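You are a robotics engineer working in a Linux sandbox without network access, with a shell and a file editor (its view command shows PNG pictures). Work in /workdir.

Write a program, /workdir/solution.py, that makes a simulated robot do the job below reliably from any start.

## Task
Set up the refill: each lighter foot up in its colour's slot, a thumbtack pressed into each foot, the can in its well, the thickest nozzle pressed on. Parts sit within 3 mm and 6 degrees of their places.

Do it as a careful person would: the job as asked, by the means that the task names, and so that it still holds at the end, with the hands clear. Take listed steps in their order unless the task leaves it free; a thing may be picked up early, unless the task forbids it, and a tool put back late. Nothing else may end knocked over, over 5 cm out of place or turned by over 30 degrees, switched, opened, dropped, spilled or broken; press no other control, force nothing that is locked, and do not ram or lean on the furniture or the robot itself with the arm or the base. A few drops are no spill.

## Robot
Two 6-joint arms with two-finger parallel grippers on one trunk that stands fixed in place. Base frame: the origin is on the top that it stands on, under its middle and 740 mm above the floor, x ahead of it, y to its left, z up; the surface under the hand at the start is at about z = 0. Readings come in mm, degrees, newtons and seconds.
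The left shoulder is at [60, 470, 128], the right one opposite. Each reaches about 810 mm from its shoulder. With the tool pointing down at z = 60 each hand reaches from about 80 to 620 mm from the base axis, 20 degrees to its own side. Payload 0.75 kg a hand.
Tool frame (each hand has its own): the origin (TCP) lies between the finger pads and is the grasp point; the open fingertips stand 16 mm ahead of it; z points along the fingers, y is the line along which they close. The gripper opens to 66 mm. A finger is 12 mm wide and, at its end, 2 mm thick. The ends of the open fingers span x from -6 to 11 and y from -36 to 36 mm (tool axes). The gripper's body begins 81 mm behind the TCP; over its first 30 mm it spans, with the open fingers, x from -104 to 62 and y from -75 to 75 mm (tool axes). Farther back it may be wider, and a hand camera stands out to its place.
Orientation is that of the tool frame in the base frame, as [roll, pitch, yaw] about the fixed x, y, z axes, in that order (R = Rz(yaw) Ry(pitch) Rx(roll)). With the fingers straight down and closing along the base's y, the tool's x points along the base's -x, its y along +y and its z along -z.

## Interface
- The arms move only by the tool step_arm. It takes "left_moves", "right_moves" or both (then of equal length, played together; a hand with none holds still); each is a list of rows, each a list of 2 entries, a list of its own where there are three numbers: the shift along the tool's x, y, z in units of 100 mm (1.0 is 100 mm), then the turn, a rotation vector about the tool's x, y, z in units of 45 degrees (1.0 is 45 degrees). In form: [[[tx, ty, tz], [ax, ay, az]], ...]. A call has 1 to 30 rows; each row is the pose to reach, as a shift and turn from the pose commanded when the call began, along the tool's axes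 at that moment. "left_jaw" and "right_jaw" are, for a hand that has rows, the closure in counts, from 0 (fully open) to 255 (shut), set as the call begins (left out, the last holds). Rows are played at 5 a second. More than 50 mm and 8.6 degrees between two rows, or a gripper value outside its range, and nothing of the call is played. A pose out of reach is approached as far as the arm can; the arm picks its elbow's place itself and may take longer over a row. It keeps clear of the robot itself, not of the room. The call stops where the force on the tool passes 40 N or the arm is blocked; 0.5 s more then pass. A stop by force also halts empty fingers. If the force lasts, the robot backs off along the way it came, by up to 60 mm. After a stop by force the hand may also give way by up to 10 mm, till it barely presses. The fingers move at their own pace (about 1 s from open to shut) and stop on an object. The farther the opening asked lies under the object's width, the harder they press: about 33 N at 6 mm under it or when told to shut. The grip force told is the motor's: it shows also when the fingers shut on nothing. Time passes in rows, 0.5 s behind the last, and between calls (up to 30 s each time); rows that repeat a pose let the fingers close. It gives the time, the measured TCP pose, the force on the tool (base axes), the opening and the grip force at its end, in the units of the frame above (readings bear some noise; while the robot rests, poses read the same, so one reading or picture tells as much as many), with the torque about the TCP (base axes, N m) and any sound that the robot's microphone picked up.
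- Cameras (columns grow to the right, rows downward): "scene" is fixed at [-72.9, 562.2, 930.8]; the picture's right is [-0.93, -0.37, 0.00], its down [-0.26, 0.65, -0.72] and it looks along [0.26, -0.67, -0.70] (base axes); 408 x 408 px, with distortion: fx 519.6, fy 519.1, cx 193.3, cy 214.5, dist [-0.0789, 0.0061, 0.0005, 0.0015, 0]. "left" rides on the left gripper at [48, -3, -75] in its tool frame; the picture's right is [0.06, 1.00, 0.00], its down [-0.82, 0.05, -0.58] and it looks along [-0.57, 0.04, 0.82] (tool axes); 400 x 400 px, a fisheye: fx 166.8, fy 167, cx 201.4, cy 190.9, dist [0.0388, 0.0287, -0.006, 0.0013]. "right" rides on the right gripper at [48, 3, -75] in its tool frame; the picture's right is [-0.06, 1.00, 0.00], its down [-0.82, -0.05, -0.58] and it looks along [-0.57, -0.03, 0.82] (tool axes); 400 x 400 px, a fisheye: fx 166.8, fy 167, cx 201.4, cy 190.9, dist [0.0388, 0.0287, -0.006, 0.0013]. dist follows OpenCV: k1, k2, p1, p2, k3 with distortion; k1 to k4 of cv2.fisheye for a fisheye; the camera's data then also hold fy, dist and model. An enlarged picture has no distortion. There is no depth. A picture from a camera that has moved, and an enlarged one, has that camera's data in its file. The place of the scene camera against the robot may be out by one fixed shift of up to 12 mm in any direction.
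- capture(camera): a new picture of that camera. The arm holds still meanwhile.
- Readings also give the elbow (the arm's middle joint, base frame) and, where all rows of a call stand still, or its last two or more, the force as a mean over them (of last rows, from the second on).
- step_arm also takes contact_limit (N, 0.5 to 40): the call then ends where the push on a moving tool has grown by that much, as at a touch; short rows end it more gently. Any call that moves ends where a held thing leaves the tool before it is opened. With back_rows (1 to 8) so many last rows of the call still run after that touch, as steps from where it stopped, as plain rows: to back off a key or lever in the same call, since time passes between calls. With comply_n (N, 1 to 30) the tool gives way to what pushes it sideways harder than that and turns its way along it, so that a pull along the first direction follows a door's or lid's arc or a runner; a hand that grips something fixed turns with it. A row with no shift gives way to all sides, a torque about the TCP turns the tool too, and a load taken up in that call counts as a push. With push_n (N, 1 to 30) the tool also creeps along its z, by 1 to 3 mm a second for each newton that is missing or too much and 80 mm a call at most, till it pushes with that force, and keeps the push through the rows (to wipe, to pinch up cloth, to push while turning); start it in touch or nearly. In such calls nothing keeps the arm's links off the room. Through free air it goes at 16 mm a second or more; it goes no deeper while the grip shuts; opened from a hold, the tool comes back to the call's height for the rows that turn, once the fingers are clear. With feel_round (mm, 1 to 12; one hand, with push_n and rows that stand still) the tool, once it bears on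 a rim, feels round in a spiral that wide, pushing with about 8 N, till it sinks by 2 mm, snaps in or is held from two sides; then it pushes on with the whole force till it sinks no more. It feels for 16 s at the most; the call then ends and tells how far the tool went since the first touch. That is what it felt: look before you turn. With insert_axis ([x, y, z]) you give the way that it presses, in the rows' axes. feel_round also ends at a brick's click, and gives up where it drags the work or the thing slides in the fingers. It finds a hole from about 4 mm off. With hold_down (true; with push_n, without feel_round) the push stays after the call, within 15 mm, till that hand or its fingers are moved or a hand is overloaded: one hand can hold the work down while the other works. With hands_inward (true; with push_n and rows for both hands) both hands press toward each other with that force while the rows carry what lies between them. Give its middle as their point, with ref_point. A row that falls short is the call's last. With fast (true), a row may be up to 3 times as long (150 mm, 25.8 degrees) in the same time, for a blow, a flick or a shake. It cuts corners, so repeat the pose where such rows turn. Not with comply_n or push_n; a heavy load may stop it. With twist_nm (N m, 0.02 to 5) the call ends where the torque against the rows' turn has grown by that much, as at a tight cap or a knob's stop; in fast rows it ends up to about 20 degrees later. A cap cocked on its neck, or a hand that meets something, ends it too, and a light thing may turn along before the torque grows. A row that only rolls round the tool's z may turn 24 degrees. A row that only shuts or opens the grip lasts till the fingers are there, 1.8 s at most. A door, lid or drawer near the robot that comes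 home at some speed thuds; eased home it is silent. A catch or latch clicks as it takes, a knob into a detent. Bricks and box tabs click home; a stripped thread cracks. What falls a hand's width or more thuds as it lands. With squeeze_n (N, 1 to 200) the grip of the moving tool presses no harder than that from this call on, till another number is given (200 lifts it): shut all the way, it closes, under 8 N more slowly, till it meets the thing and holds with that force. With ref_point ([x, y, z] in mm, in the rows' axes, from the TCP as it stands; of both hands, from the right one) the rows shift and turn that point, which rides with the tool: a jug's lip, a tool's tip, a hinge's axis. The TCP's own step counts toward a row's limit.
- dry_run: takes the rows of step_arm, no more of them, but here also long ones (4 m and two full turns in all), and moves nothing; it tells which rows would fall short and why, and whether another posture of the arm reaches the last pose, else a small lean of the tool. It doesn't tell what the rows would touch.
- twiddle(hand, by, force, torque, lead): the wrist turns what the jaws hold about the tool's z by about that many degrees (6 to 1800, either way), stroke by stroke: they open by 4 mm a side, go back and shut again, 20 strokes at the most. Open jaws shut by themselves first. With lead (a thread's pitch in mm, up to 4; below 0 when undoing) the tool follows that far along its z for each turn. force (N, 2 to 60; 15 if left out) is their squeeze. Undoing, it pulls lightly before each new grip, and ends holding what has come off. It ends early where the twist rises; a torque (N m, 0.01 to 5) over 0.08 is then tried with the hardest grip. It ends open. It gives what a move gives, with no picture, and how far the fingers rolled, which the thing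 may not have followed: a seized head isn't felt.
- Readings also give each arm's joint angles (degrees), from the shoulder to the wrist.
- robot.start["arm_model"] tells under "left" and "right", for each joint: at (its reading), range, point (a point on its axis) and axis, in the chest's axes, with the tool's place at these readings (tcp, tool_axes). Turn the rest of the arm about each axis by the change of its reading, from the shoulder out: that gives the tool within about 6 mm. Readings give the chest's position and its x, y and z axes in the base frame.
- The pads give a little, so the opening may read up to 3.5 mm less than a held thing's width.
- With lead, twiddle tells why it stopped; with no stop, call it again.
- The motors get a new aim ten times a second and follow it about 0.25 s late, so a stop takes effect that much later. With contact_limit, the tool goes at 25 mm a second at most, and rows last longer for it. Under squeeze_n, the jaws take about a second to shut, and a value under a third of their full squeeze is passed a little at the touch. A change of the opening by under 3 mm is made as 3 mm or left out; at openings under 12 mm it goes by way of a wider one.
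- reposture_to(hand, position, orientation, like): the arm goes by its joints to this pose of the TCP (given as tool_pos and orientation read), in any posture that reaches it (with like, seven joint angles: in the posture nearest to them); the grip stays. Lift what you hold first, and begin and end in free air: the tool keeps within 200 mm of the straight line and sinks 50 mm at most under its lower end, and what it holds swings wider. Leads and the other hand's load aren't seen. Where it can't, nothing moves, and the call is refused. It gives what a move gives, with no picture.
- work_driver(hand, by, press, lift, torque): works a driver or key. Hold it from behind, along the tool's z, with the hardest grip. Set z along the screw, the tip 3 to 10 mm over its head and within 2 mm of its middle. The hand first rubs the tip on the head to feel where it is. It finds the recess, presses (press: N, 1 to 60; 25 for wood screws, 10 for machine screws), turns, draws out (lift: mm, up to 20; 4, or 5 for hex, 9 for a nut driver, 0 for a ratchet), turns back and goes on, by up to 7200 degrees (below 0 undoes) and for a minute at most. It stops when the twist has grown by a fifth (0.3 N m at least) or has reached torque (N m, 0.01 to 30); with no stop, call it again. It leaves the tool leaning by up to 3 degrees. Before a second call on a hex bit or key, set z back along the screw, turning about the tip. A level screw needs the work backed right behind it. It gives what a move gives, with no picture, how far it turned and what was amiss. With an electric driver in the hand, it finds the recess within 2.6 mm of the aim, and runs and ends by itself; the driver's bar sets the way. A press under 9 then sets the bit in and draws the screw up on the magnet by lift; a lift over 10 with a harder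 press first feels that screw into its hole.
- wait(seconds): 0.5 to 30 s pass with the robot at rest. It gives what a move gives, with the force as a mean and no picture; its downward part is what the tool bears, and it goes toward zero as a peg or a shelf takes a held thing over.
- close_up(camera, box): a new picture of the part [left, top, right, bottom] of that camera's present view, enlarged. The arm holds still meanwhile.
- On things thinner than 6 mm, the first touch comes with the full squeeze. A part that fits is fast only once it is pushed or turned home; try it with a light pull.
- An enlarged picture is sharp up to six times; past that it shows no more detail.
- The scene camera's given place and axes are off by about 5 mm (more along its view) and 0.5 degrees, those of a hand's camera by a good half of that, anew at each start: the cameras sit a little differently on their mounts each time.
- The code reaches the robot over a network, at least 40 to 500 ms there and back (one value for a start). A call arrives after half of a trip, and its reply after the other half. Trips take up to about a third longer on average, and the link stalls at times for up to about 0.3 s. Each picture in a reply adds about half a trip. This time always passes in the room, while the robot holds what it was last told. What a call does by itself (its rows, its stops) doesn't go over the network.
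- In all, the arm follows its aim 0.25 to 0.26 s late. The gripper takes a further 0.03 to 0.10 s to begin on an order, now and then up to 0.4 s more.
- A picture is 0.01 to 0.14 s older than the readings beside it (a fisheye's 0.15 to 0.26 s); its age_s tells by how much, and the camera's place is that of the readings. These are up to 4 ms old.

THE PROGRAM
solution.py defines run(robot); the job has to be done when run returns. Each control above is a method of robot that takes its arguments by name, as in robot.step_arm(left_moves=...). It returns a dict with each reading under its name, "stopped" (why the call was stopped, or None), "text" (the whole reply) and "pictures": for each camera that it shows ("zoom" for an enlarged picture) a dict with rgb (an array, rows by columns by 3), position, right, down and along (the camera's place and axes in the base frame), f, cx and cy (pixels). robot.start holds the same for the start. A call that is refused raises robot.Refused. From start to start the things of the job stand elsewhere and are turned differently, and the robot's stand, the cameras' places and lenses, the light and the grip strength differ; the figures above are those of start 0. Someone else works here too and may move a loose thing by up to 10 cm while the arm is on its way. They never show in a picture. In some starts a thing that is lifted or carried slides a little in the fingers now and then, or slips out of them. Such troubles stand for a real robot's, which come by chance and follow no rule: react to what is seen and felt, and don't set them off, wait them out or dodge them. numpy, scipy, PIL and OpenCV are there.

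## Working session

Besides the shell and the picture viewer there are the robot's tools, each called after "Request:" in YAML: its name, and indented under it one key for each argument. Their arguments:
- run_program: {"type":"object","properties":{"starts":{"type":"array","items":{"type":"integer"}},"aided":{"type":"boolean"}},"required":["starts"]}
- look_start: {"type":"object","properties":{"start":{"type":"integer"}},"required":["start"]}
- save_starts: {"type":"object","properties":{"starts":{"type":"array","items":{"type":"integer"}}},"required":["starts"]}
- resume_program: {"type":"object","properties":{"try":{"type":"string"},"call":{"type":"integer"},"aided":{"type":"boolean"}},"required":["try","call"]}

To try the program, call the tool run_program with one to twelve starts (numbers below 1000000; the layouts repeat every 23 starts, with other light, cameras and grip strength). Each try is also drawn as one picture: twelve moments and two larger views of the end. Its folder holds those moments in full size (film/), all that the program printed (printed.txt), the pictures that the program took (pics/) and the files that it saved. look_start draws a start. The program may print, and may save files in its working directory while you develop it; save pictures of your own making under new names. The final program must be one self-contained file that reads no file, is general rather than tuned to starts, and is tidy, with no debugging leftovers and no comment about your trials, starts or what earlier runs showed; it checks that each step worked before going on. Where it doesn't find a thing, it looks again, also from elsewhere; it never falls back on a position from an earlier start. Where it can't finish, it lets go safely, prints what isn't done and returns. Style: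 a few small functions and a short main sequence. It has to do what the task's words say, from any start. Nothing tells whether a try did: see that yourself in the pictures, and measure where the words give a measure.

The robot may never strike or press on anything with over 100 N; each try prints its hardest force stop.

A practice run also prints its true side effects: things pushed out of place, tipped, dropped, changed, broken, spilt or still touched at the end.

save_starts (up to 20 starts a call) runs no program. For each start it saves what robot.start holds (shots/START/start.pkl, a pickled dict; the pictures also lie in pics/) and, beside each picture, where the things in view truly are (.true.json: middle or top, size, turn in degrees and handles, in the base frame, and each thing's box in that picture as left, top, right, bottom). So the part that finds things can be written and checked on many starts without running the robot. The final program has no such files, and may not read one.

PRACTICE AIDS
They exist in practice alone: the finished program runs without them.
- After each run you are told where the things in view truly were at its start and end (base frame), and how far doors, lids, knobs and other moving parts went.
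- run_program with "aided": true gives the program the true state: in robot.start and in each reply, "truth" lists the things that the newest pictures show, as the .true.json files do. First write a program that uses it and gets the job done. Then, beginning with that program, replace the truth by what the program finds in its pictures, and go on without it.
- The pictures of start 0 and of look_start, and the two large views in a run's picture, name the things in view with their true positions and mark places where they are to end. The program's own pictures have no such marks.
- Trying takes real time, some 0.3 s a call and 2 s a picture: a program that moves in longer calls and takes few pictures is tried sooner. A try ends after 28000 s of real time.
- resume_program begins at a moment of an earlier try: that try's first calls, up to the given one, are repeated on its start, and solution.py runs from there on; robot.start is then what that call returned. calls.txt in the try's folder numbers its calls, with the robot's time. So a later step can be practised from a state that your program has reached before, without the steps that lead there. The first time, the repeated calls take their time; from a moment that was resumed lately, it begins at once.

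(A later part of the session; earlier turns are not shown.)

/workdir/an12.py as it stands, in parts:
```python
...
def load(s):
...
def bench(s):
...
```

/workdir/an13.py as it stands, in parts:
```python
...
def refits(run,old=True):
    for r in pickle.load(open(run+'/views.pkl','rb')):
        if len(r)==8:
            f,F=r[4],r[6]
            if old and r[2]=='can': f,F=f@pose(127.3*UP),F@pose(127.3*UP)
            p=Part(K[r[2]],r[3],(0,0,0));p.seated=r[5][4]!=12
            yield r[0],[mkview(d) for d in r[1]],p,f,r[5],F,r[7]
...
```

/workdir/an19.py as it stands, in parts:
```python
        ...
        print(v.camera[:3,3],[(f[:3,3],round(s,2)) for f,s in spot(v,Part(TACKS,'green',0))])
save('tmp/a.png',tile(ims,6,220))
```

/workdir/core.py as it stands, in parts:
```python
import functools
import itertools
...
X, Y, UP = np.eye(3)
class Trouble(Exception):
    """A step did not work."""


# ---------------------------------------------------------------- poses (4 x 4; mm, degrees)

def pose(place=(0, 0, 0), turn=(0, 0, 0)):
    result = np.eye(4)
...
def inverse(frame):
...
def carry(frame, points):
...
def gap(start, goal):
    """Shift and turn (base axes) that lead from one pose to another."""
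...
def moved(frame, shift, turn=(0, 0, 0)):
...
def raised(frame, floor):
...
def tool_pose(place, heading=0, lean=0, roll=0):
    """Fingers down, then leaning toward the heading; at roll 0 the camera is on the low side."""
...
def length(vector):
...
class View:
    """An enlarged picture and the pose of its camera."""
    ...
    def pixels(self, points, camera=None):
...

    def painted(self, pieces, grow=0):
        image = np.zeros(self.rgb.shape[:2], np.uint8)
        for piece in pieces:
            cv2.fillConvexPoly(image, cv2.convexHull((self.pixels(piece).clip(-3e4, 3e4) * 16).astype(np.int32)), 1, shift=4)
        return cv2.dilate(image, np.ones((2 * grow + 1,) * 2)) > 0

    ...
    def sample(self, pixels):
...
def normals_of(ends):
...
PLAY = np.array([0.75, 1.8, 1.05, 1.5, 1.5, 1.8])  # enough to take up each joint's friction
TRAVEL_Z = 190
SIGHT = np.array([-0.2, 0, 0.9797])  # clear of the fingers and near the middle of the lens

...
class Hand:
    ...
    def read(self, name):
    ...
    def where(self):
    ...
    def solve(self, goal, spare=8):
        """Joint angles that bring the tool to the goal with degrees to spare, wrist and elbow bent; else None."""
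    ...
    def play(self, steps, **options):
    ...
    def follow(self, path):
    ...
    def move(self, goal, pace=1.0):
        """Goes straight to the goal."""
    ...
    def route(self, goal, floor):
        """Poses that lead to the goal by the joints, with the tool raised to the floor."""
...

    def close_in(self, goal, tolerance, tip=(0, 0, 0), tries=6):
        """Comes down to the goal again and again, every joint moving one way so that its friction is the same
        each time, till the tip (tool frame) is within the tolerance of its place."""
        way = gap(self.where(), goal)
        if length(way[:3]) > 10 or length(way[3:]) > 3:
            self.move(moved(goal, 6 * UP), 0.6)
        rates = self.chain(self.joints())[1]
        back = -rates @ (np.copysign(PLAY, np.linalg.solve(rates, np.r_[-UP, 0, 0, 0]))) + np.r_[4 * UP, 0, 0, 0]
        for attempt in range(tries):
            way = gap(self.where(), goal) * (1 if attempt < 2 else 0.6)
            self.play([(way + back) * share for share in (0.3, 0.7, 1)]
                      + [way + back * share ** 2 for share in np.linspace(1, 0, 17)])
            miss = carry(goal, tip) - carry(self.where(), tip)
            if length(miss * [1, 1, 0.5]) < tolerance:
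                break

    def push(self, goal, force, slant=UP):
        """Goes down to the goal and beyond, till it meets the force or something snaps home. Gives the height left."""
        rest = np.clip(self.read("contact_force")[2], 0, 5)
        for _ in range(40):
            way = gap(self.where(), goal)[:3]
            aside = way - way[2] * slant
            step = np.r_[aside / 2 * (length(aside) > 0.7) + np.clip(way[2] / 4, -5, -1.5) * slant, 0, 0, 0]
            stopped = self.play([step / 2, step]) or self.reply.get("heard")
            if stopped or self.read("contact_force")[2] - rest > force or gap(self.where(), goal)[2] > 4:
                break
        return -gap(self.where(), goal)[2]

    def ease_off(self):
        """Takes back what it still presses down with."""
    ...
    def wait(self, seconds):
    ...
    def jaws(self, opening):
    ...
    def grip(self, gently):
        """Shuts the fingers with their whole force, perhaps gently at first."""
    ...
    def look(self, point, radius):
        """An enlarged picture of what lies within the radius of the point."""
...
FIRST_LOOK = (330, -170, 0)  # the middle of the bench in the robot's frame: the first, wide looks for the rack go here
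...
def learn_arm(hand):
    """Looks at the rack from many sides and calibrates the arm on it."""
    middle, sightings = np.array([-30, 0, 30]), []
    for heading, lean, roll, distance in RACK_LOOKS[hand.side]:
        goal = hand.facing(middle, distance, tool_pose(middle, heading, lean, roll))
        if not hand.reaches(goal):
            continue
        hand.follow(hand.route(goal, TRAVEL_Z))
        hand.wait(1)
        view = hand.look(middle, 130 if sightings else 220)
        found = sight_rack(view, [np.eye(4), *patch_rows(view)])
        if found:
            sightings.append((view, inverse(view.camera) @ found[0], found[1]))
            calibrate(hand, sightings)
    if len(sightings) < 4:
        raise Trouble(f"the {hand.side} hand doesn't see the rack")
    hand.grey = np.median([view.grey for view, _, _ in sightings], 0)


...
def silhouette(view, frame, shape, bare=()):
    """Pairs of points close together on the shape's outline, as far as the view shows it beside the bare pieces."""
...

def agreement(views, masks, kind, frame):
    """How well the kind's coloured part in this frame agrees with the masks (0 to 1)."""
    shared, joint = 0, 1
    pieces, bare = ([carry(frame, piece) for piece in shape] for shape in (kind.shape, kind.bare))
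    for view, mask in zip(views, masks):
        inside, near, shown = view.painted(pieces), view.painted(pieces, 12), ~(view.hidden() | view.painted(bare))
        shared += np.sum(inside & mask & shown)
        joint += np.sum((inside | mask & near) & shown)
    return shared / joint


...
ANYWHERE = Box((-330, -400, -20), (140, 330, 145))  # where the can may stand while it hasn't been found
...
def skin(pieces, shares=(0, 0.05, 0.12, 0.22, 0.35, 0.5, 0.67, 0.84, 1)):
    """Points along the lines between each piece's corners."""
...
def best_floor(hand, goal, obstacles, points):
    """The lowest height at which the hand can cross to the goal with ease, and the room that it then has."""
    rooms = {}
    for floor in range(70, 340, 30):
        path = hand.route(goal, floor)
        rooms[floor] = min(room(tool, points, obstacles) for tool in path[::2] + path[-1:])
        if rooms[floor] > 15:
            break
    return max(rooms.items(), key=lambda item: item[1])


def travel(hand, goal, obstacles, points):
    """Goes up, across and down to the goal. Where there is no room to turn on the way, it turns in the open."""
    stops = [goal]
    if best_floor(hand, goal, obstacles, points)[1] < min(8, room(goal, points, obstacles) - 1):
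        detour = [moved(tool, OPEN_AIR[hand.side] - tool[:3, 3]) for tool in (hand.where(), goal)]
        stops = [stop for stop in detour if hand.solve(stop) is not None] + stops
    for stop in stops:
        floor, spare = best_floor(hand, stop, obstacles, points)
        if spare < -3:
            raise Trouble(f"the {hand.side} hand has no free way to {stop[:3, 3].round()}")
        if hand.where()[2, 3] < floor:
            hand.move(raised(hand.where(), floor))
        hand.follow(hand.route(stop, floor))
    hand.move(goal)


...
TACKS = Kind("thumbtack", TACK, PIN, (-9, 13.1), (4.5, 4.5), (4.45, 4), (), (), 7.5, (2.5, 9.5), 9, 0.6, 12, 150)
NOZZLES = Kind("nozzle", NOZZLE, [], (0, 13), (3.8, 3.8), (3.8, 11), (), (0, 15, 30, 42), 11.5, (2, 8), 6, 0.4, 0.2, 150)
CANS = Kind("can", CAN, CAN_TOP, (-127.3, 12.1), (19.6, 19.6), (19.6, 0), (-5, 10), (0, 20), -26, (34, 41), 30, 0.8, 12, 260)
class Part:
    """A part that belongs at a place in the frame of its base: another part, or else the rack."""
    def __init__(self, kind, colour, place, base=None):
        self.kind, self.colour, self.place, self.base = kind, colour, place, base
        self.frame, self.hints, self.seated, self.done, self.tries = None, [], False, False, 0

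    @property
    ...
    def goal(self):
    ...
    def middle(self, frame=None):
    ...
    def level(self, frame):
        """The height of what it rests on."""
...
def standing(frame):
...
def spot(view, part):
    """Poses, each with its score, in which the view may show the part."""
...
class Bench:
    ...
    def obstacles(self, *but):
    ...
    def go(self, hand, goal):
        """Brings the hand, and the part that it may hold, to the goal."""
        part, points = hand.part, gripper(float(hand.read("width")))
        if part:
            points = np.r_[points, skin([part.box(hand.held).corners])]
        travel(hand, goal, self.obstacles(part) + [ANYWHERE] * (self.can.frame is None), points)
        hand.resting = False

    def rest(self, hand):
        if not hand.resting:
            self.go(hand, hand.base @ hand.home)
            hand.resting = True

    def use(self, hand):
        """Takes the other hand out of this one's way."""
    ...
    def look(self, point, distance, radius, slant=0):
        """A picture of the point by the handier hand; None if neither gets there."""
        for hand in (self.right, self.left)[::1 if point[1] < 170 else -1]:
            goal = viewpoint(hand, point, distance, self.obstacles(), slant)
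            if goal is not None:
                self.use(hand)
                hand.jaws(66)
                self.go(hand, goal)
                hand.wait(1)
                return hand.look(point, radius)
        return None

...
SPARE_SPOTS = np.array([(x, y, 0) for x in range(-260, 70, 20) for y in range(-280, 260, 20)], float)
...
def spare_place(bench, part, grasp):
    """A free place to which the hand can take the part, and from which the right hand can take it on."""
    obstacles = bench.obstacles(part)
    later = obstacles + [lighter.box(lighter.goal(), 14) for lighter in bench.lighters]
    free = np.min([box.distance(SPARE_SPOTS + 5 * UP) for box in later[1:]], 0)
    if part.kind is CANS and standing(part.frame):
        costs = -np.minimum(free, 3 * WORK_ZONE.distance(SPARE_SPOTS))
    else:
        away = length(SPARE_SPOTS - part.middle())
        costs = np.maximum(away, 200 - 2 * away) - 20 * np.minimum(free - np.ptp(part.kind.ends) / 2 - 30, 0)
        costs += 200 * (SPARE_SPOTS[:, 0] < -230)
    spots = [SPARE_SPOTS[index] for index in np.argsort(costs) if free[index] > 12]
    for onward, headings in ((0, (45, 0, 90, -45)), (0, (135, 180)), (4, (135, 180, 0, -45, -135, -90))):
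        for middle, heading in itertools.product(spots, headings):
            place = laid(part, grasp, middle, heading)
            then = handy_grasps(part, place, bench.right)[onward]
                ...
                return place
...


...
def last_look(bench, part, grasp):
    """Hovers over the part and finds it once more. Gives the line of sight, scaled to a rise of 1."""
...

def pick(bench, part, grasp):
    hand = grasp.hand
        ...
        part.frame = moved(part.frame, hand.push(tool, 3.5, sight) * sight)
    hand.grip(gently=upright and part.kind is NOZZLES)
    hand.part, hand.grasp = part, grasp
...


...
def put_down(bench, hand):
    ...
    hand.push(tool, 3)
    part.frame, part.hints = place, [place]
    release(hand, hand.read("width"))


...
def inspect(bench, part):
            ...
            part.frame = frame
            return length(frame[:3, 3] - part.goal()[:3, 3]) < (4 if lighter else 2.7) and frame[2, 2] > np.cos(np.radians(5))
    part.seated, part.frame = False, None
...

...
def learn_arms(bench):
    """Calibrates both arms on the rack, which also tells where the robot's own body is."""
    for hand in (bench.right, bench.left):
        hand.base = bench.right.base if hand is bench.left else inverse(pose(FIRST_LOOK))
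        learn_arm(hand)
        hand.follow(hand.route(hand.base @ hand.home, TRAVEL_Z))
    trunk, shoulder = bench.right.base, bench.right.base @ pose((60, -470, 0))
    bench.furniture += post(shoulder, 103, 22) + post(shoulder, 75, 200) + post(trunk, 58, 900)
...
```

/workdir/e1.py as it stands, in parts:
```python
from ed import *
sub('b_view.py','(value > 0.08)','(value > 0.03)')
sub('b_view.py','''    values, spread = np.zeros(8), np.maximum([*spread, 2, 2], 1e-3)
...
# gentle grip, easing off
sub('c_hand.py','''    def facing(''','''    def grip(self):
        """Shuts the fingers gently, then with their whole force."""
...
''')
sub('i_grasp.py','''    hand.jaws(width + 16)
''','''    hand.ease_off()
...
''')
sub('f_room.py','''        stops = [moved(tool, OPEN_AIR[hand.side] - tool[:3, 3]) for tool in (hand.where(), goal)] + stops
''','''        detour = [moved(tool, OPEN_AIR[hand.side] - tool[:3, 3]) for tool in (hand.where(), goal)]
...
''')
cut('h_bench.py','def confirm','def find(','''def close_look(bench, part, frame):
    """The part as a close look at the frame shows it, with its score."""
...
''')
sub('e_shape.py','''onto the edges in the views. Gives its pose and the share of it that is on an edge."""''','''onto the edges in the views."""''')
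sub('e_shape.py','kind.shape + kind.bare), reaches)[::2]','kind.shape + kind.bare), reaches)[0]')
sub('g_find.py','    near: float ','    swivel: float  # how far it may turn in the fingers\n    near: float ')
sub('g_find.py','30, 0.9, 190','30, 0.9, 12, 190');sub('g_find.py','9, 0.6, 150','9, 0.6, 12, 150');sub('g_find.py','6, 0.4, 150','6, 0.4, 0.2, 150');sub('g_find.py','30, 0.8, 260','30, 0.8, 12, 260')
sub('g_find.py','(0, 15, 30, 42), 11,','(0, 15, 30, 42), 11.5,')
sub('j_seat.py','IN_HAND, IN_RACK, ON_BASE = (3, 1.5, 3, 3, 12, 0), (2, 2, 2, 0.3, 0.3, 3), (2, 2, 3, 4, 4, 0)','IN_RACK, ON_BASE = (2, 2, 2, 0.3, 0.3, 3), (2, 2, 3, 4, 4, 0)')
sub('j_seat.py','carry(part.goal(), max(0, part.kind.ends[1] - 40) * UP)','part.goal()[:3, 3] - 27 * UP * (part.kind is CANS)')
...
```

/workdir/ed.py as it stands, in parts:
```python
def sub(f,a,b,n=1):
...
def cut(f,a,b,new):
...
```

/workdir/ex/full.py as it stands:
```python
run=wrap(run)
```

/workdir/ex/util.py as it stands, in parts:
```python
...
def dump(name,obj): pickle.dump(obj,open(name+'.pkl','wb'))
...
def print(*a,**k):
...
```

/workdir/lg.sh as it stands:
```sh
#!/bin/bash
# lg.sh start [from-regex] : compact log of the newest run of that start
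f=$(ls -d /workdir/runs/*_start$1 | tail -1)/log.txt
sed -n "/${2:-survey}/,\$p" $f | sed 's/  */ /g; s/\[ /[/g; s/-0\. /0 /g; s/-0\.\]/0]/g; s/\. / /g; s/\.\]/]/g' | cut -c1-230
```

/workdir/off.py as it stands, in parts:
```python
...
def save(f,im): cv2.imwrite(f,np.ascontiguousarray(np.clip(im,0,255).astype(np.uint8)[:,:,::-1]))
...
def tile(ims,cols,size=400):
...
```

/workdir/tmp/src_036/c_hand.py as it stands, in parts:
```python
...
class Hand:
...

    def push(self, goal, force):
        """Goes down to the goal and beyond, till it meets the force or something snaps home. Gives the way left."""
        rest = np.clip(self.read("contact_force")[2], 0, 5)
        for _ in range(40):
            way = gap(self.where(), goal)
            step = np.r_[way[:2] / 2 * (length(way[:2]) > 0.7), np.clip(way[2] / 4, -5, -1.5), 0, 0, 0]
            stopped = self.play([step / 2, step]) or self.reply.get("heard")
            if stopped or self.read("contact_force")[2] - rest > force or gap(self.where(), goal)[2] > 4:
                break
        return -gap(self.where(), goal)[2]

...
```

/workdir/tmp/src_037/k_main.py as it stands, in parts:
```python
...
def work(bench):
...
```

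```bash
cd /workdir; ./lg.sh 40 | awk '$1>=2500 && $1<=3380' | grep -v -E "make_way|easiest|green|lighter|close_in|can:" | cut -c1-190 | grep -v -E "#[0-9]+ (inspect|settle|spare)" | head -70
```

```text
2537 #1310 refit@141 nozzle [3.9 -73.1 150.2] tilt[-0.1 -0.3] yaw-0 0.69 moved [-0.3 1.7 0.3] dz0.3
2555 #1314 ** right stopped in row 15 (right hand): the held thing left the tool; thud [-12.9 -72.2 179.2] [0.1 1.2 1.8]
2584 #1327 push 7.4:3(0.0,-0.7) 5.6:3(0.3,-0.7) 3.8:3(0.0,0.3) 2.7:4 1.4:3 0.2:3 -1.8:2 -2.6:3 -4.5:3 lat [-0.1 0.5] F [-0.3 0.8 3 ] w 0.0
2593 #1337 refit@143 can [3.9 -74.7 134.4] tilt[0 0] yaw0 1.07 moved [1.4 0.6 2 ] dz1.5
2593 #1339 refit@145 nozzle [2.4 -75.8 169 ] tilt[-0.5 -0.6] yaw-0 0.04 moved [-1 -0.7 5.4] dz-2.6
2593 #1339 !! the black nozzle on the blue can doesn't sit well in the hand
2593 #1339 PRINT Trouble: the black nozzle on the blue can doesn't sit well in the hand.
2597 #1341 install black nozzle
2608 #1350 refit@147 nozzle [1.5 -73.8 141.3] tilt[2 -2.1] yaw0 0.00 moved [-1 1.5 2.1] dz0.5
2617 #1358 refit@149 nozzle [-0.3 -72.7 137.6] tilt[3.7 -3.6] yaw0 0.00 moved [-2.8 2.6 -1.5] dz-0.2
2627 #1366 refit@151 nozzle [6.5 -73.6 140.8] tilt[-4.6 -0.9] yaw-0 0.01 moved [4 1.7 1.7] dz-0.9
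2627 #1366 !! the black nozzle on the blue can isn't in its place
2627 #1366 PRINT Trouble: the black nozzle on the blue can isn't in its place.
2630 #1368 install black nozzle
2648 #1376 spot@153 []
2648 #1376 survey 0 0 0 0
2724 #1424 = None 
2740 #1431 spot@154 ['[-4.7 -142.2 3.8] down-178 0.87']
2740 #1431 clear_away black nozzle
2745 #1439 = <right open30> 1.20 
2745 #1439 pick black nozzle <right open30>
2760 #1443 refit@155 nozzle [-4.7 -141.8 3.8] down-179 0.86 moved [0 0.4 0 ] dz0.0
2760 #1443 spot@156 ['[-4.7 -141.8 3.8] down-179 0.86']
2784 #1454 push 4.4:3(0.8,-1.4) 2.9:2(0.1,-1.6) 0.7:4(-0.2,-1.6) 0.7:7 lat [-0.1 -1.6] F [-1.4 -1.9 7.4] w 29.6
2787 #1455 grip 12.2/24N/8
2788 #1456 = None [4 -149 16] head106 lean23 roll180 w12.2
2788 #1458 = [-35.5 -195.5 4.6] down45 
2813 #1470 push 7.1:3(-0.7,0.6) 4.7:2(0.0,1.1) 3.4:3(0.2,1.1) 2.4:3 0.8:4 0.4:12 lat [0.5 0.1] F [-3.2 1.6 11.7] w 12.2
2824 #1479 spot@157 ['[-34.1 -197.5 3.8] down49 0.84']
2824 #1480 pick black nozzle <right open23>
2846 #1487 refit@158 nozzle [-33.5 -197.8 3.8] down49 0.92 moved [0.6 -0.3 0 ] dz0.0
2846 #1487 spot@159 ['[-33.5 -197.8 3.8] down49 0.93']
2865 #1496 push 3.8:2(-2.7,-2.0) 2.0:3(-1.4,-1.7) 1.7:11(-1.1,-1.8) lat [-1.1 -1.8] F [-7.2 -3.6 11.3] w 22.4
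2867 #1497 grip 3.7/25N/4
2869 #1498 = None [-47 -213 14] head49 lean40 roll180 w3.7
2869 #1498 insert black nozzle
2896 #1510 refit@160 can [3.8 -74.8 134.1] tilt[0 0] yaw-0 1.06 moved [1.3 0.5 1.7] dz1.0
2896 #1512 refit@162 nozzle [6.8 -74.9 157.1] tilt[-0.1 -0.1] yaw0 0.88 moved [5.1 0 -1.4] dz0.1
2930 #1521 refit@164 nozzle [4.4 -75.1 150.1] tilt[-0.1 0 ] yaw0 0.87 moved [0.5 0 0.3] dz0.5
2954 #1528 refit@166 nozzle [3.5 -74.2 150 ] tilt[-0.2 0.1] yaw0 0.87 moved [-0.1 0.5 0.1] dz0.3
2983 #1536 refit@168 nozzle [3.6 -74.5 149.9] tilt[-0.3 0.1] yaw0 0.87 moved [-0.3 0.1 0.4] dz0.4
2993 #1545 push 6.4:2(-0.2,0.3) 4.9:3(-0.3,0.0) 3.1:2(-0.3,0.2) 1.4:3 0.8:4 0.7:6 0.8:6 0.7:7 0.3:9 lat [1.2 0.8] F [0.7 1.5 9.1] w 3.7
3011 #1559 refit@170 nozzle [4.2 -75.5 137.7] tilt[-0.3 0.3] yaw0 0.85 moved [1.7 -0.2 -1.8] dz-2.2
3011 #1559 = True 
3051 #1573 grip 4.8/6N/4 3.7/25N/5
3060 #1581 ** right snap [6.5 -75.1 161.3] [4 -0.5 20.4]
3060 #1581 push -0.7:9(1.4,-0.1) -0.7:11(1.4,-0.0) -0.8:13(1.3,-0.0) -0.7:15 -0.7:16 -0.7:16 -0.8:19 -1.5:20 lat [0.6 0.1] F [4 -0.5 20.4] w 4.1
3088 #1599 refit@172 nozzle [3.6 -75.4 136.5] tilt[-0.4 0.3] yaw0 0.84 moved [1.2 -0.1 -2.6] dz-2.2
3088 #1599 = True 
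3102 #1609 = True 
3114 #1620 = True 
3127 #1631 = True 
3141 #1642 refit@180 thumbta [8 -9.8 87 ] tilt[-2.6 0.2] yaw-0 0.94 moved [0.3 0 0.5] dz1.6
3141 #1642 = True 
3152 #1652 refit@182 thumbta [6.1 40.4 88.7] tilt[-0.1 -1 ] yaw-0 0.93 moved [-0.1 0 1.5] dz3.0
3152 #1652 = True 
3164 #1662 refit@184 thumbta [4.8 90.2 88.7] tilt[0.1 1.6] yaw0 0.94 moved [-0.2 -0.1 1 ] dz2.3
3164 #1662 = True 
3176 #1672 refit@186 can [2.9 -75.4 132.1] tilt[0 0] yaw0 1.00 moved [0.4 -0.2 -0.3] dz0.1
3176 #1672 = False 
3186 #1682 refit@188 nozzle [3.8 -75.5 136.6] tilt[-0.4 0.2] yaw0 0.85 moved [0.2 -0.1 -1 ] dz-1.5
3186 #1682 = True 
3189 #1684 install blue can
3197 #1692 refit@190 can [3.2 -75.5 131.7] tilt[0 0] yaw0 0.99 moved [0.3 -0.1 -0.4] dz-0.6
3197 #1692 = False 
3234 #1705 grip 37.7/25N/5
3236 #1707 push -1.8:8(1.4,-0.5) -1.8:9(1.6,-0.3) lat [1.6 -0.3] F [1.9 0 9.3] w 37.7
3263 #1723 refit@192 can [3 -75.4 132.1] tilt[0 0] yaw0 1.00 moved [-0.1 0.1 0.1] dz-0.5
3263 #1723 = False 
3290 #1734 grip 37.7/25N/4
```

```bash
cd /workdir; ./lg.sh 36 | awk '$1>=2280 && $1<=3200' | grep -E "spot|= |pick|PRINT|refused" | cut -c1-120 | grep -v "= True" | head -48; ./lg.sh 36 | sed -n 3,14p | grep -E "can:|tack on the red|nozzle" | cut -c1-150; echo; ./lg.sh 41 | awk '($1>=930 && $1<=1030) || ($1>=1430 && $1<=1560)' | grep -v -E "make_way|easiest|close_in" | cut -c1-170
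```

```text
2282 #1176 = False 
2378 #1220 spot@92 ['[-37.8 207.5 4.4] down71 0.95']
2394 #1226 = <right open24> 3.45 
2394 #1226 pick tack red lighter <right open24>
2404 #1230 spot@94 ['[-36.8 209.5 4.4] down71 0.92']
2432 #1244 = None [-39 204 18] head71 lean15 roll0 w7.8
2432 #1246 = [-178 -120 4.5] down0 
2468 #1266 spot@95 ['[-181.8 -121.7 4.4] down4 0.92']
2468 #1267 refused right [-197 -123 7] head4 lean40 roll180
2468 #1268 refused right [-198 -123 9] head4 lean30 roll180
2468 #1269 refused right [-197 -123 7] head4 lean40 roll180
2468 #1270 refused right [-198 -123 9] head4 lean30 roll180
2475 #1273 = <right open24> 3.78 
2475 #1273 pick tack red lighter <right open24>
2482 #1277 spot@97 ['[-181.5 -121.4 4.4] down4 0.95']
2514 #1290 = None [-184 -122 16] head4 lean0 roll0 w7.8
2514 #1292 refused right [-234 -140 8] head-0 lean40 roll180
2514 #1294 refused right [-80 -194 8] head90 lean40 roll180
2514 #1296 = [-218 -120 4.5] down-0 
2543 #1315 spot@98 ['[-219.3 -120.8 4.4] down2 0.92']
2543 #1316 refused right [-235 -121 7] head2 lean40 roll180
2543 #1317 refused right [-235 -121 9] head2 lean30 roll180
2543 #1318 refused right [-235 -121 7] head2 lean40 roll180
2543 #1319 refused right [-235 -121 9] head2 lean30 roll180
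2550 #1322 = <right open24> 3.78 
2550 #1322 pick tack red lighter <right open24>
2558 #1326 spot@100 ['[-218.8 -120.4 4.4] down1 0.95']
2588 #1339 = None [-222 -120 16] head1 lean0 roll0 w7.8
2588 #1341 refused right [-194 -140 8] head-0 lean40 roll180
2588 #1343 = [-178 -120 4.5] down-0 
2619 #1364 spot@101 ['[-177.9 -121.4 4.4] down-2 0.94']
2619 #1365 refused right [-194 -121 7] head-2 lean40 roll180
2619 #1366 refused right [-194 -121 9] head-2 lean30 roll180
2619 #1367 refused right [-194 -121 7] head-2 lean40 roll180
2619 #1368 refused right [-194 -121 9] head-2 lean30 roll180
2626 #1371 = <right open24> 3.78 
2626 #1371 pick tack red lighter <right open24>
2633 #1375 spot@103 ['[-177.6 -121.1 4.4] down-1 0.96']
2652 #1384 = None [-181 -121 20] head-1 lean0 roll0 w7.8
2652 #1385 refused right [-221 -140 11] head-0 lean0 roll0
2652 #1387 refused right [-80 -194 8] head90 lean40 roll180
2652 #1389 = [-218 -120 4.5] down-0 
2670 #1400 PRINT Trouble: the green thumbtack on the red lighter lies awkwardly.
2681 #1408 spot@104 ['[-216.7 -120.9 4.4] down0 0.94']
2681 #1409 refused right [-232 -121 7] head0 lean40 roll180
2681 #1410 refused right [-232 -121 9] head0 lean30 roll180
2681 #1411 refused right [-232 -121 7] head0 lean40 roll180
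2681 #1412 refused right [-232 -121 9] head0 lean30 roll180
 green thumbtack on the red lighter: [-41.9 195.7 4.4] down-106 | [47.3 -146.9 4.5] down45
 blue can: [-66.2 107.6 127.3] tilt[0 0] yaw0
 black nozzle on the blue can: [-36.3 96.3 0 ] tilt[0 0] yaw-0 | [54 64.3 3.8] down-25 | [11.4 -59.8 9.8] down-15

 940 #477 grip 13.8/33N/5
 941 #478 push 0.9:10(-0.1,1.1) lat [-0.1 1.1] F [3 3.8 10.4] w 13.8
 946 #481 inspect red lighter
 967 #491 refit@36 lighter [6.6 90.9 88.1] tilt[0 0] yaw5 0.93 moved [0.2 0 0.3] dz0.5
 967 #491 = True 
 971 #493 install tack purple lighter
 988 #500 spot@38 ['[-218.6 102.1 4.4] down-51 0.91']
 988 #500 clear_away tack purple lighter
 995 #503 = <right open24> 3.78 
 995 #503 pick tack purple lighter <right open24>
1003 #507 refit@39 thumbta [-218.6 102.1 4.4] down-51 0.00 moved [0 0 0] dz0.0
1003 #507 spot@40 []
1003 #507 !! the green thumbtack on the purple lighter isn't as it was
1003 #507 PRINT Trouble: the green thumbtack on the purple lighter isn't as it was.
1006 #509 install tack purple lighter
1012 #513 spot@41 []
1012 #513 survey 0 0 0 0
1450 #748 push 4.7:2(0.9,-1.7) 0.4:1(0.3,-3.1) -0.7:4(-0.2,-3.1) -0.7:9 lat [0.2 -2.9] F [-2.8 -12.1 8.8] w 23.7
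1453 #749 grip 7.7/33N/4
1454 #750 = None [-162 63 16] head131 lean0 roll180 w7.7
1454 #750 spare_place tack yellow lighter <right open24>
1454 #752 = [-178.6 121.4 4.5] down45 
1476 #763 push 5.7:2(-0.7,-1.4) 3.9:1(-1.0,-1.7) 1.9:2(-0.7,-1.7) -0.4:2 -0.8:4 -0.8:6 lat [-0.5 -0.3] F [-2.4 -10.3 6.5] w 7.7
1488 #771 spot@63 ['[-180.6 119.7 4.4] down45 0.91']
1488 #772 pick tack yellow lighter <right open24>
1497 #777 refit@64 thumbta [-180.6 120 4.4] down46 0.93 moved [0 0.4 0 ] dz0.0
1497 #777 spot@65 ['[-180.6 120 4.4] down46 0.93']
1517 #786 push 4.5:3(-1.9,-2.5) 1.1:2(-1.6,-3.0) 0.7:6(-1.5,-2.5) lat [-1.5 -2.5] F [-3.3 -7.6 6.5] w 24.2
1520 #787 grip 6.1/33N/4
1522 #788 = None [-192 109 14] head46 lean40 roll180 w6.1
1522 #788 insert tack yellow lighter
1522 #788 !! the right hand has no free way to [-90 -60 220]
1522 #788 PRINT Trouble: the right hand has no free way to [-90 -60 220].
1525 #789 spare_place tack yellow lighter <right open24>
1525 #791 = [-118.6 181.4 4.5] down45 
1550 #804 push 8.1:3(-1.8,0.9) 6.4:2(-1.8,1.0) 4.5:2(-1.0,0.6) 2.7:2 1.9:3 0.5:4 0.4:5 0.4:7 lat [1.4 0.3] F [-0.4 -0.9 6.8] w 5.9
1554 #807 install tack yellow lighter
```

```bash
cd /workdir; cat off.py; cat > an24.py <<'E'
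from off import *
import core
part=Part(NOZZLES,'black',(0,0,0));R=[]
def contrast(v,kind,F):
    ends=v.pixels(carry(F,silhouette(v,F,kind.shape)))
    if len(ends)<5: return 0
    across=normals_of(ends)*max(1.5,0.7/v.scale)
    a,b=(v.sample(ends[:,0]+s*across).mean(-1)+1 for s in(1,-1));return np.mean(a>1.25*b),np.mean(b>1.25*a)
for d in sorted(glob.glob('runs/03[568]_start*')):
    for e in pickle.load(open(d+'/views.pkl','rb')):
        if len(e)==4 and e[2]=='nozzle':
            v=View.__new__(View);v.__dict__.update(e[1][0]);v.covers=v.covers[:2]
            for F,s in spot(v,part):
                if s>.35 and length(v.pixels(F[:3,3])-len(v.rgb)/2)<len(v.rgb)*.45:
                    c=contrast(v,NOZZLES,F);p=v.pixels(part.middle(F)).astype(int);r=int(12/v.scale)
                    im=cv2.getRectSubPix(np.ascontiguousarray(v.rgb),(2*r,2*r),tuple(map(float,p)));R.append((s,c,d[5:]+'@%d'%e[0],cv2.resize(im,(96,96)),F[:3,3]))
R.sort(key=lambda r:r[0]);pickle.dump(R,open('tmp/noz.pkl','wb'));print(len(R))
ims=[]
for s,c,n,im,p in [r for r in R if r[0]<.76][:96]:
    im=im.copy();cv2.putText(im,'%d %d'%(100*s,100*max(c)),(2,14),0,.5,(255,255,0),2);ims.append(im)
save('tmp/a.png',tile(ims,12,110))
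E
rm -f tmp/a.png; time python an24.py
```

```text
import pickle,numpy as np,cv2,sys,glob
from core import *
np.set_printoptions(precision=2,suppress=True,linewidth=200)
def mkview(d):
    v=View.__new__(View);v.__dict__.update(d);return v
def save(f,im): cv2.imwrite(f,np.ascontiguousarray(np.clip(im,0,255).astype(np.uint8)[:,:,::-1]))
def ortho(v,x0,x1,y0,y1,z,s):
    xs=x1-(np.arange(int((x1-x0)*s))+.5)/s;ys=y1-(np.arange(int((y1-y0)*s))+.5)/s
    Xx,Yy=np.meshgrid(xs,ys,indexing='ij');P=np.stack([Xx,Yy,np.full(Xx.shape,z)],-1)
    uv=v.pixels(P).astype(np.float32)
    return cv2.remap(v.rgb,uv[...,0],uv[...,1],cv2.INTER_CUBIC),v.holds(P)
def grid(im,x1,y1,s,step=10):
    im=np.clip(im,0,255).astype(np.uint8).copy();o=im.copy()
    for i in range(0,im.shape[0],int(step*s)): cv2.line(o,(0,i),(im.shape[1],i),(0,255,255),1);cv2.putText(im,str(int(x1-i/s)),(0,i),0,.35,(255,255,255),1)
    for j in range(0,im.shape[1],int(step*s)): cv2.line(o,(j,0),(j,im.shape[0]),(0,255,255),1);cv2.putText(im,str(int(y1-j/s)),(j,10+10*(j//int(step*s)%2)),0,.35,(255,255,255),1)
    return cv2.addWeighted(im,.8,o,.2,0)
def tile(ims,cols,size=400):
    ims=[cv2.resize(np.clip(i,0,255).astype(np.uint8),(size,size),interpolation=cv2.INTER_CUBIC if i.shape[0]<size else cv2.INTER_AREA) for i in ims]
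    while len(ims)%cols: ims.append(ims[0]*0)
    return np.vstack([np.hstack(ims[i:i+cols]) for i in range(0,len(ims),cols)])
def drawn(v,shape,frame,covers=(),gain=1.3):
    im=np.clip(v.rgb*gain,0,255).astype(np.uint8).copy()
    h=painted(v,covers,3)
    cv2.drawContours(im,cv2.findContours(h.astype(np.uint8),0,1)[0],-1,(0,120,255),1)
    for p in v.pixels(carry(frame,rim_points(v,shape,frame,h))): cv2.circle(im,tuple((p*16).astype(int)),12,(255,0,255),-1,16,4)
    return im
108
real	0m14.254s
user	0m12.222s
sys	0m1.281s
```

View /workdir/tmp/a.png

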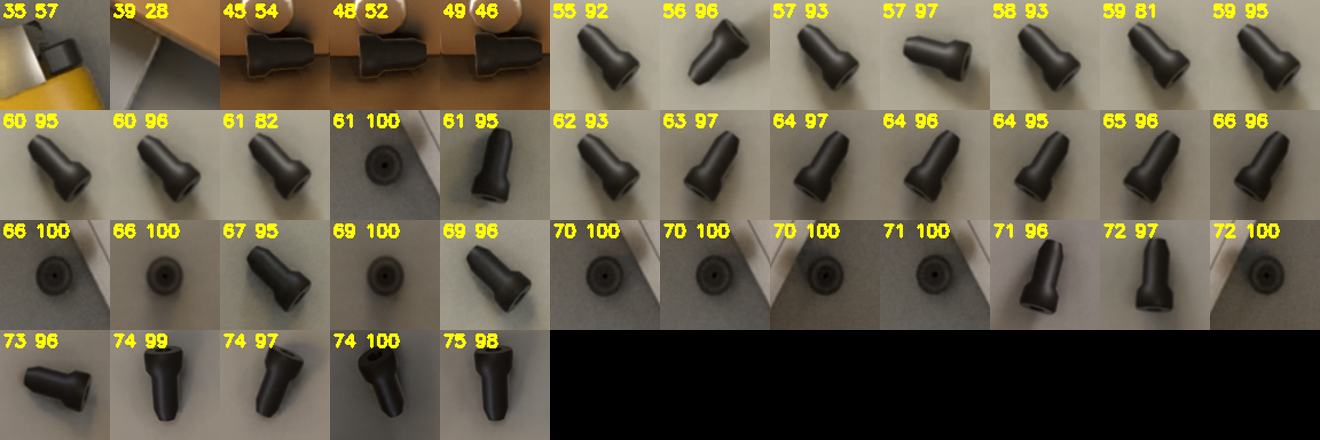

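```bash
cd /workdir; python - <<'E'
import pickle,numpy as np
R=pickle.load(open('tmp/noz.pkl','rb'));print(np.mean([r[1] for r in R if r[0]>.7],0))
from ed import *
# covers that reach behind the camera
sub('b_view.py','''        for piece in pieces:
            cv2.fillConvexPoly(image, cv2.convexHull((self.pixels(piece).clip(-3e4, 3e4) * 16).astype(np.int32)), 1, shift=4)
''','''        for piece in filter(len, map(self.in_front, pieces)):
            cv2.fillConvexPoly(image, cv2.convexHull((self.pixels(piece) * 16).astype(np.int32)), 1, shift=4)
''')
sub('b_view.py','''    def painted(self, pieces, grow=0):
''','''    def in_front(self, piece):
        """So much of a convex piece as is well in front of the camera."""
        def far(points):
            return carry(inverse(self.camera), points)[:, 2] > 20
        return piece if far(piece).all() else skin([piece])[far(skin([piece]))]

    def painted(self, pieces, grow=0):
''')
# black things
sub('e_shape.py','''    """How well the kind's coloured part in this frame agrees with the masks (0 to 1)."""
''','''    """How well the kind's coloured part in this frame agrees with the masks (0 to 1).
    Highlights leave gaps in the black nozzle's mask, so its outline counts as well."""
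''')
sub('e_shape.py','''    return shared / joint
''','''    outline = np.mean([dark_outline(view, kind, frame) for view in views]) if kind is NOZZLES else 0
    return max(shared / joint, (shared / joint + outline) / 2)
''')
sub('e_shape.py','''def agreement(views''','''def dark_outline(view, kind, frame):
    """The share of the kind's outline along which the view is darker inside than outside."""
    ends = view.pixels(carry(frame, silhouette(view, frame, kind.shape)))
    outside, inside = (view.sample(ends[:, 0] + side * normals_of(ends) * max(1.5, 0.7 / view.scale)).mean(-1) + 1 for side in (1, -1))
    return np.sum(outside > 1.25 * inside) / max(len(ends), 20)


def agreement(views''')
sub('g_find.py','(0, 15, 30, 42), 11.5,','(0, 15, 30, 42), 10.5,')
# parking
sub('c_hand.py','''TRAVEL_Z = 190
''','''PARKED = {"left": (395, 470, 260), "right": (320, -420, 300)}
TRAVEL_Z = 190
''')
sub('c_hand.py','''    def close_in(self''','''    def cross(self, goal, floor):
        """Rises to the floor and crosses at that height or more, till it is over the goal."""
        if self.where()[2, 3] < floor:
            self.move(raised(self.where(), floor))
        self.follow(self.route(goal, floor))

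    def parked(self):
        return self.base @ tool_pose(PARKED[self.side])

    def close_in(self''')
sub('f_room.py','''        if hand.where()[2, 3] < floor:
            hand.move(raised(hand.where(), floor))
        hand.follow(hand.route(stop, floor))
''','''        hand.cross(stop, floor)
''')
sub('f_room.py','''        path = hand.route(goal, floor)
''','''        if floor > TRAVEL_Z and any(hand.solve(raised(end, floor), -5) is None for end in (hand.where(), goal)):
            break
        path = hand.route(goal, floor)
''')
sub('d_rack.py','hand.follow(hand.route(goal, TRAVEL_Z))','hand.cross(goal, TRAVEL_Z)')
sub('h_bench.py','self.go(hand, hand.base @ hand.home)','self.go(hand, hand.parked())')
sub('k_main.py','''    for hand in (bench.right, bench.left):
        hand.base = bench.right.base if hand is bench.left else inverse(pose(FIRST_LOOK))
        learn_arm(hand)
        hand.follow(hand.route(hand.base @ hand.home, TRAVEL_Z))
''','''    bench.left.cross(bench.left.parked(), 240)
    for hand in (bench.right, bench.left):
        hand.base = bench.right.base if hand is bench.left else inverse(pose(FIRST_LOOK))
        learn_arm(hand)
        hand.cross(hand.parked(), TRAVEL_Z)
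''')
# a look that has no free way is left out
sub('a_base.py','''    """A step did not work."""
''','''    """A step did not work."""


class NoWay(Trouble):
    """A hand has no free way to its goal."""
''')
sub('f_room.py','raise Trouble(f"the {hand.side} hand has no free way','raise NoWay(f"the {hand.side} hand has no free way')
sub('h_bench.py','''                self.go(hand, goal)
                hand.wait(1)
                return hand.look(point, radius)
''','''                with contextlib.suppress(NoWay):
                    self.go(hand, goal)
                    hand.wait(1)
                    return hand.look(point, radius)
''')
sub('a_base.py','import functools','import contextlib\nimport functools')
sub('h_bench.py','''        travel(hand, goal, self.obstacles(part) + [ANYWHERE] * (self.can.frame is None), points)
        hand.resting = False
''','''        hand.resting = False
        travel(hand, goal, self.obstacles(part) + [ANYWHERE] * (self.can.frame is None), points)
''')
# vertical push, approach again
cut('c_hand.py','    def push(self','        return -gap(self.where(), goal)[2]','''    def push(self, goal, force):
        """Goes down to the goal and beyond, till it meets the force or something snaps home. Gives the height left."""
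        rest = np.clip(self.read("contact_force")[2], 0, 5)
        for _ in range(40):
            way = gap(self.where(), goal)
            step = np.r_[way[:2] / 2 * (length(way[:2]) > 0.7), np.clip(way[2] / 4, -5, -1.5), 0, 0, 0]
            stopped = self.play([step / 2, step]) or self.reply.get("heard")
            if stopped or self.read("contact_force")[2] - rest > force or gap(self.where(), goal)[2] > 4:
                break
''')
cut('i_grasp.py','def pick(bench','    hand.grip(gently=upright','''def touch_down(part, grasp, sight):
    """Lowers the open fingers round the lying part till they touch. It lies where the line of sight meets that level."""
    hand = grasp.hand
    for _ in range(3):
        tool = part.frame @ inverse(grasp.held)
        hand.close_in(moved(tool, 5 * UP), 0.8 if grasp.opening < 32 else 1.5)
        shift = hand.push(tool, 3.5) * sight
        part.frame = moved(part.frame, shift)
        if abs((gap(hand.where(), tool)[:3] + shift) @ np.cross(tool[:3, 1], UP)) < 2 * part.kind.leeway:
            break
    hand.ease_off()


def pick(bench, part, grasp):
    hand = grasp.hand
    bench.use(hand)
    bench.missed.append(part.frame @ inverse(grasp.held))
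    sight = last_look(bench, part, grasp)
    tool, upright = part.frame @ inverse(grasp.held), standing(part.frame)
    hand.jaws(grasp.opening)
    hand.move(moved(tool, 45 * UP), 0.6)
    hand.move(moved(tool, 13 * UP), 0.25)
    if upright:
        hand.close_in(tool, 2 * part.kind.leeway)
    else:
        touch_down(part, grasp, sight)
''')
# spare places: not the same again, margin to the shoulder
sub('i_grasp.py','''        costs += 200 * (SPARE_SPOTS[:, 0] < -230)
''','''        costs += 200 * (SPARE_SPOTS[:, 0] < -230) + 200 * (length(SPARE_SPOTS - carry(bench.right.base, SHOULDER)) < 240)
        costs += sum(300 * (length(SPARE_SPOTS - spot) < 45) for spot in part.laid_at)
''')
sub('i_grasp.py','''    part.frame, part.hints = place, [place]
''','''    part.frame, part.hints = place, [place]
    part.laid_at.append(part.middle())
''')
sub('g_find.py','''        self.frame, self.hints, self.seated, self.done, self.tries = None, [], False, False, 0
''','''        self.frame, self.hints, self.laid_at = None, [], []  # where it is, where it may be, where it has been laid
        self.seated, self.done, self.tries = False, False, 0
''')
sub('c_hand.py','PARKED =','SHOULDER = (60, -470, 0)  # the foot of the right arm\nPARKED =')
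sub('k_main.py','pose((60, -470, 0))','pose(SHOULDER)')
sub('j_seat.py','< (4 if lighter else 2.7) and','< 4 and')
E
./build.sh ex/full.py; grep -n "home" core.py | cut -c1-140
```

```text
[0.98739673 0.00236632]
243:        self.home = self.read_pose()
244:        self.points = points + self.home[:3, 3] - model["tcp"]
248:        self.mount = inverse(self.home) @ camera_pose(self.fisheye)
249:        self.picture_shift = self.home[:3, :3] @ (self.mount[:3, 3] - CAMERA_PLACE[side])
277:        tool = frame @ self.home
382:        """Goes down to the goal and beyond, till it meets the force or something snaps home. Gives the height left."""
1404:    """Grips the seated part from straight above, across the way it leans, which squares it, and pushes it home."""
1424:    """Sees to it that the seated part is square and home. A thumbtack and the nozzle are heard to snap home."""
```

```bash
cd /workdir; ./lg.sh 35 | awk '$1>=1240 && $1<=1330' | grep -v -E "make_way|easiest" | cut -c1-150; ./lg.sh 38 | awk '$1>=1680 && $1<=1835' | grep -v -E "make_way|easiest|lighter \[" | cut -c1-170; ./lg.sh 41 | tail -22 | grep thumbta | cut -c1-120; ls runs/038_start41/film | tail -4
```

```text
1268 #646 close_in 6 [-0.2 0 -0.2] [0.1 0 0.1]
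1274 #651 push 5.3:3(0.7,0.4) 4.0:4(1.0,0.8) 2.3:2(0.6,0.4) 1.1:3 -0.4:6 lat [0.2 -0.4] F [0.5 -1.3 6 ] w 24.1
1277 #652 grip 7.5/33N/10
1278 #653 = None [-218 -6 16] head150 lean20 roll180 w7.5
1278 #653 insert tack purple lighter
1304 #664 refit@50 lighter [6.7 -9.4 86.4] tilt[0 -0.1] yaw1 0.91 moved [0.1 0.1 -1.2] dz0.0
1304 #666 refit@52 thumbta [5.2 -8.9 106.5] tilt[0.7 1.3] yaw0 0.83 moved [0.9 0 -0.7] dz-0.2
1316 #668 close_in 2 [-0.1 0 0.5] [0.2 0.4 -0.3]
1316 #670 refit@54 thumbta [6.5 -9.7 98.2] tilt[0.7 1.3] yaw0 0.80 moved [-0.2 -0.2 0.3] dz-0.6
1316 #670 !! the green thumbtack on the purple lighter doesn't sit well in the hand
1316 #670 PRINT Trouble: the green thumbtack on the purple lighter doesn't sit well in the hand.
1684 #906 spot@78 ['[21.1 -178.8 4.4] down47 0.93']
1684 #907 pick tack red lighter <right open24>
1699 #912 refit@79 thumbta [22.3 -178.5 4.4] down47 0.95 moved [1.2 0.3 0 ] dz0.0
1699 #912 spot@80 ['[22.3 -178.5 4.4] down47 0.95']
1719 #919 close_in 4 [0.6 0.4 0.5] [0 -0.3 -0.3]
1723 #922 push 3.3:2(-2.1,-2.6) 1.8:3(-1.8,-1.4) 1.3:8(-1.4,-1.3) lat [-1.4 -1.3] F [-8.3 -4.6 7.5] w 24.4
1725 #923 grip 7.6/31N/4
1727 #924 = None [11 -191 15] head47 lean40 roll180 w7.6
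1727 #924 insert tack red lighter
1753 #938 refit@83 thumbta [6.3 93.8 111.8] tilt[0.5 -0.5] yaw0 0.89 moved [0.5 -0.1 -0.8] dz-0.1
1765 #941 close_in 3 [0.6 -0.1 0.1] [0.2 0 0.4]
1765 #943 refit@85 thumbta [5.6 91.2 99.2] tilt[0.1 0.1] yaw-0 0.88 moved [0.4 -0.1 0 ] dz-0.2
1769 #945 ** right stopped in row 2 (right hand): the held thing left the tool; None [-5.6 91.5 110.3] [-0.8 -0.8 -0.5]
1769 #945 push 9.6:4(0.2,-0.1) 7.6:-0(-0.0,0.0) lat [0 0] F [-0.8 -0.8 -0.5] w 0.0
1785 #959 push 7.6:1(-0.0,0.1) 7.5:3(-0.1,0.6) 7.4:3(-0.0,0.7) 5.8:3 4.7:4 3.3:3 . 0.8:6 0.8:6 -0.9:5 -1.0:7 -1.0:8 -1.1:9 lat [1.7 -0.1] F [0.4 -1.2 9.4] w 0.0
1795 #971 refit@89 thumbta [4 93.3 116.2] tilt[18.9 -3.8] yaw1 0.37 moved [-1.4 0.1 -0.1] dz0.1
1795 #971 !! the green thumbtack on the red lighter doesn't sit well in the hand
1795 #971 PRINT Trouble: the green thumbtack on the red lighter doesn't sit well in the hand.
1800 #973 install tack red lighter
1800 #973 inspect tack red lighter
1810 #982 refit@91 thumbta [5.4 82.8 96.4] tilt[-0.6 -1.6] yaw0 0.16 moved [-0.3 -8.3 8.5] dz-5.0
1820 #990 refit@93 thumbta [6.7 88.9 99.9] tilt[-0.3 -1.3] yaw0 0.18 moved [1 -2.2 12.1] dz-4.3
1830 #998 refit@95 thumbta [6.7 89.7 100.8] tilt[0.3 2.3] yaw-0 0.30 moved [1 -1.5 12.9] dz-3.6
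1830 #998 !! the green thumbtack on the red lighter isn't in its place
1830 #998 PRINT Trouble: the green thumbtack on the red lighter isn't in its place.
1834 #1000 install tack red lighter
3016 #1528 refit@138 thumbta [6.9 -9.2 87.8] tilt[-1.7 0.9] yaw0 0.93 moved [0.1 0.1 0.3] dz0.4
3028 #1538 refit@140 thumbta [7.2 40.3 88.5] tilt[-3.6 0.7] yaw0 0.93 moved [0.6 0.1 -0.2] dz-0.0
3041 #1548 refit@142 thumbta [6.6 90.3 87.9] tilt[-0.5 1.4] yaw0 0.93 moved [0 0 0.2] dz-0.1
08_1778s.png
09_2433s.png
10_2700s.png
11_3089s.png
```

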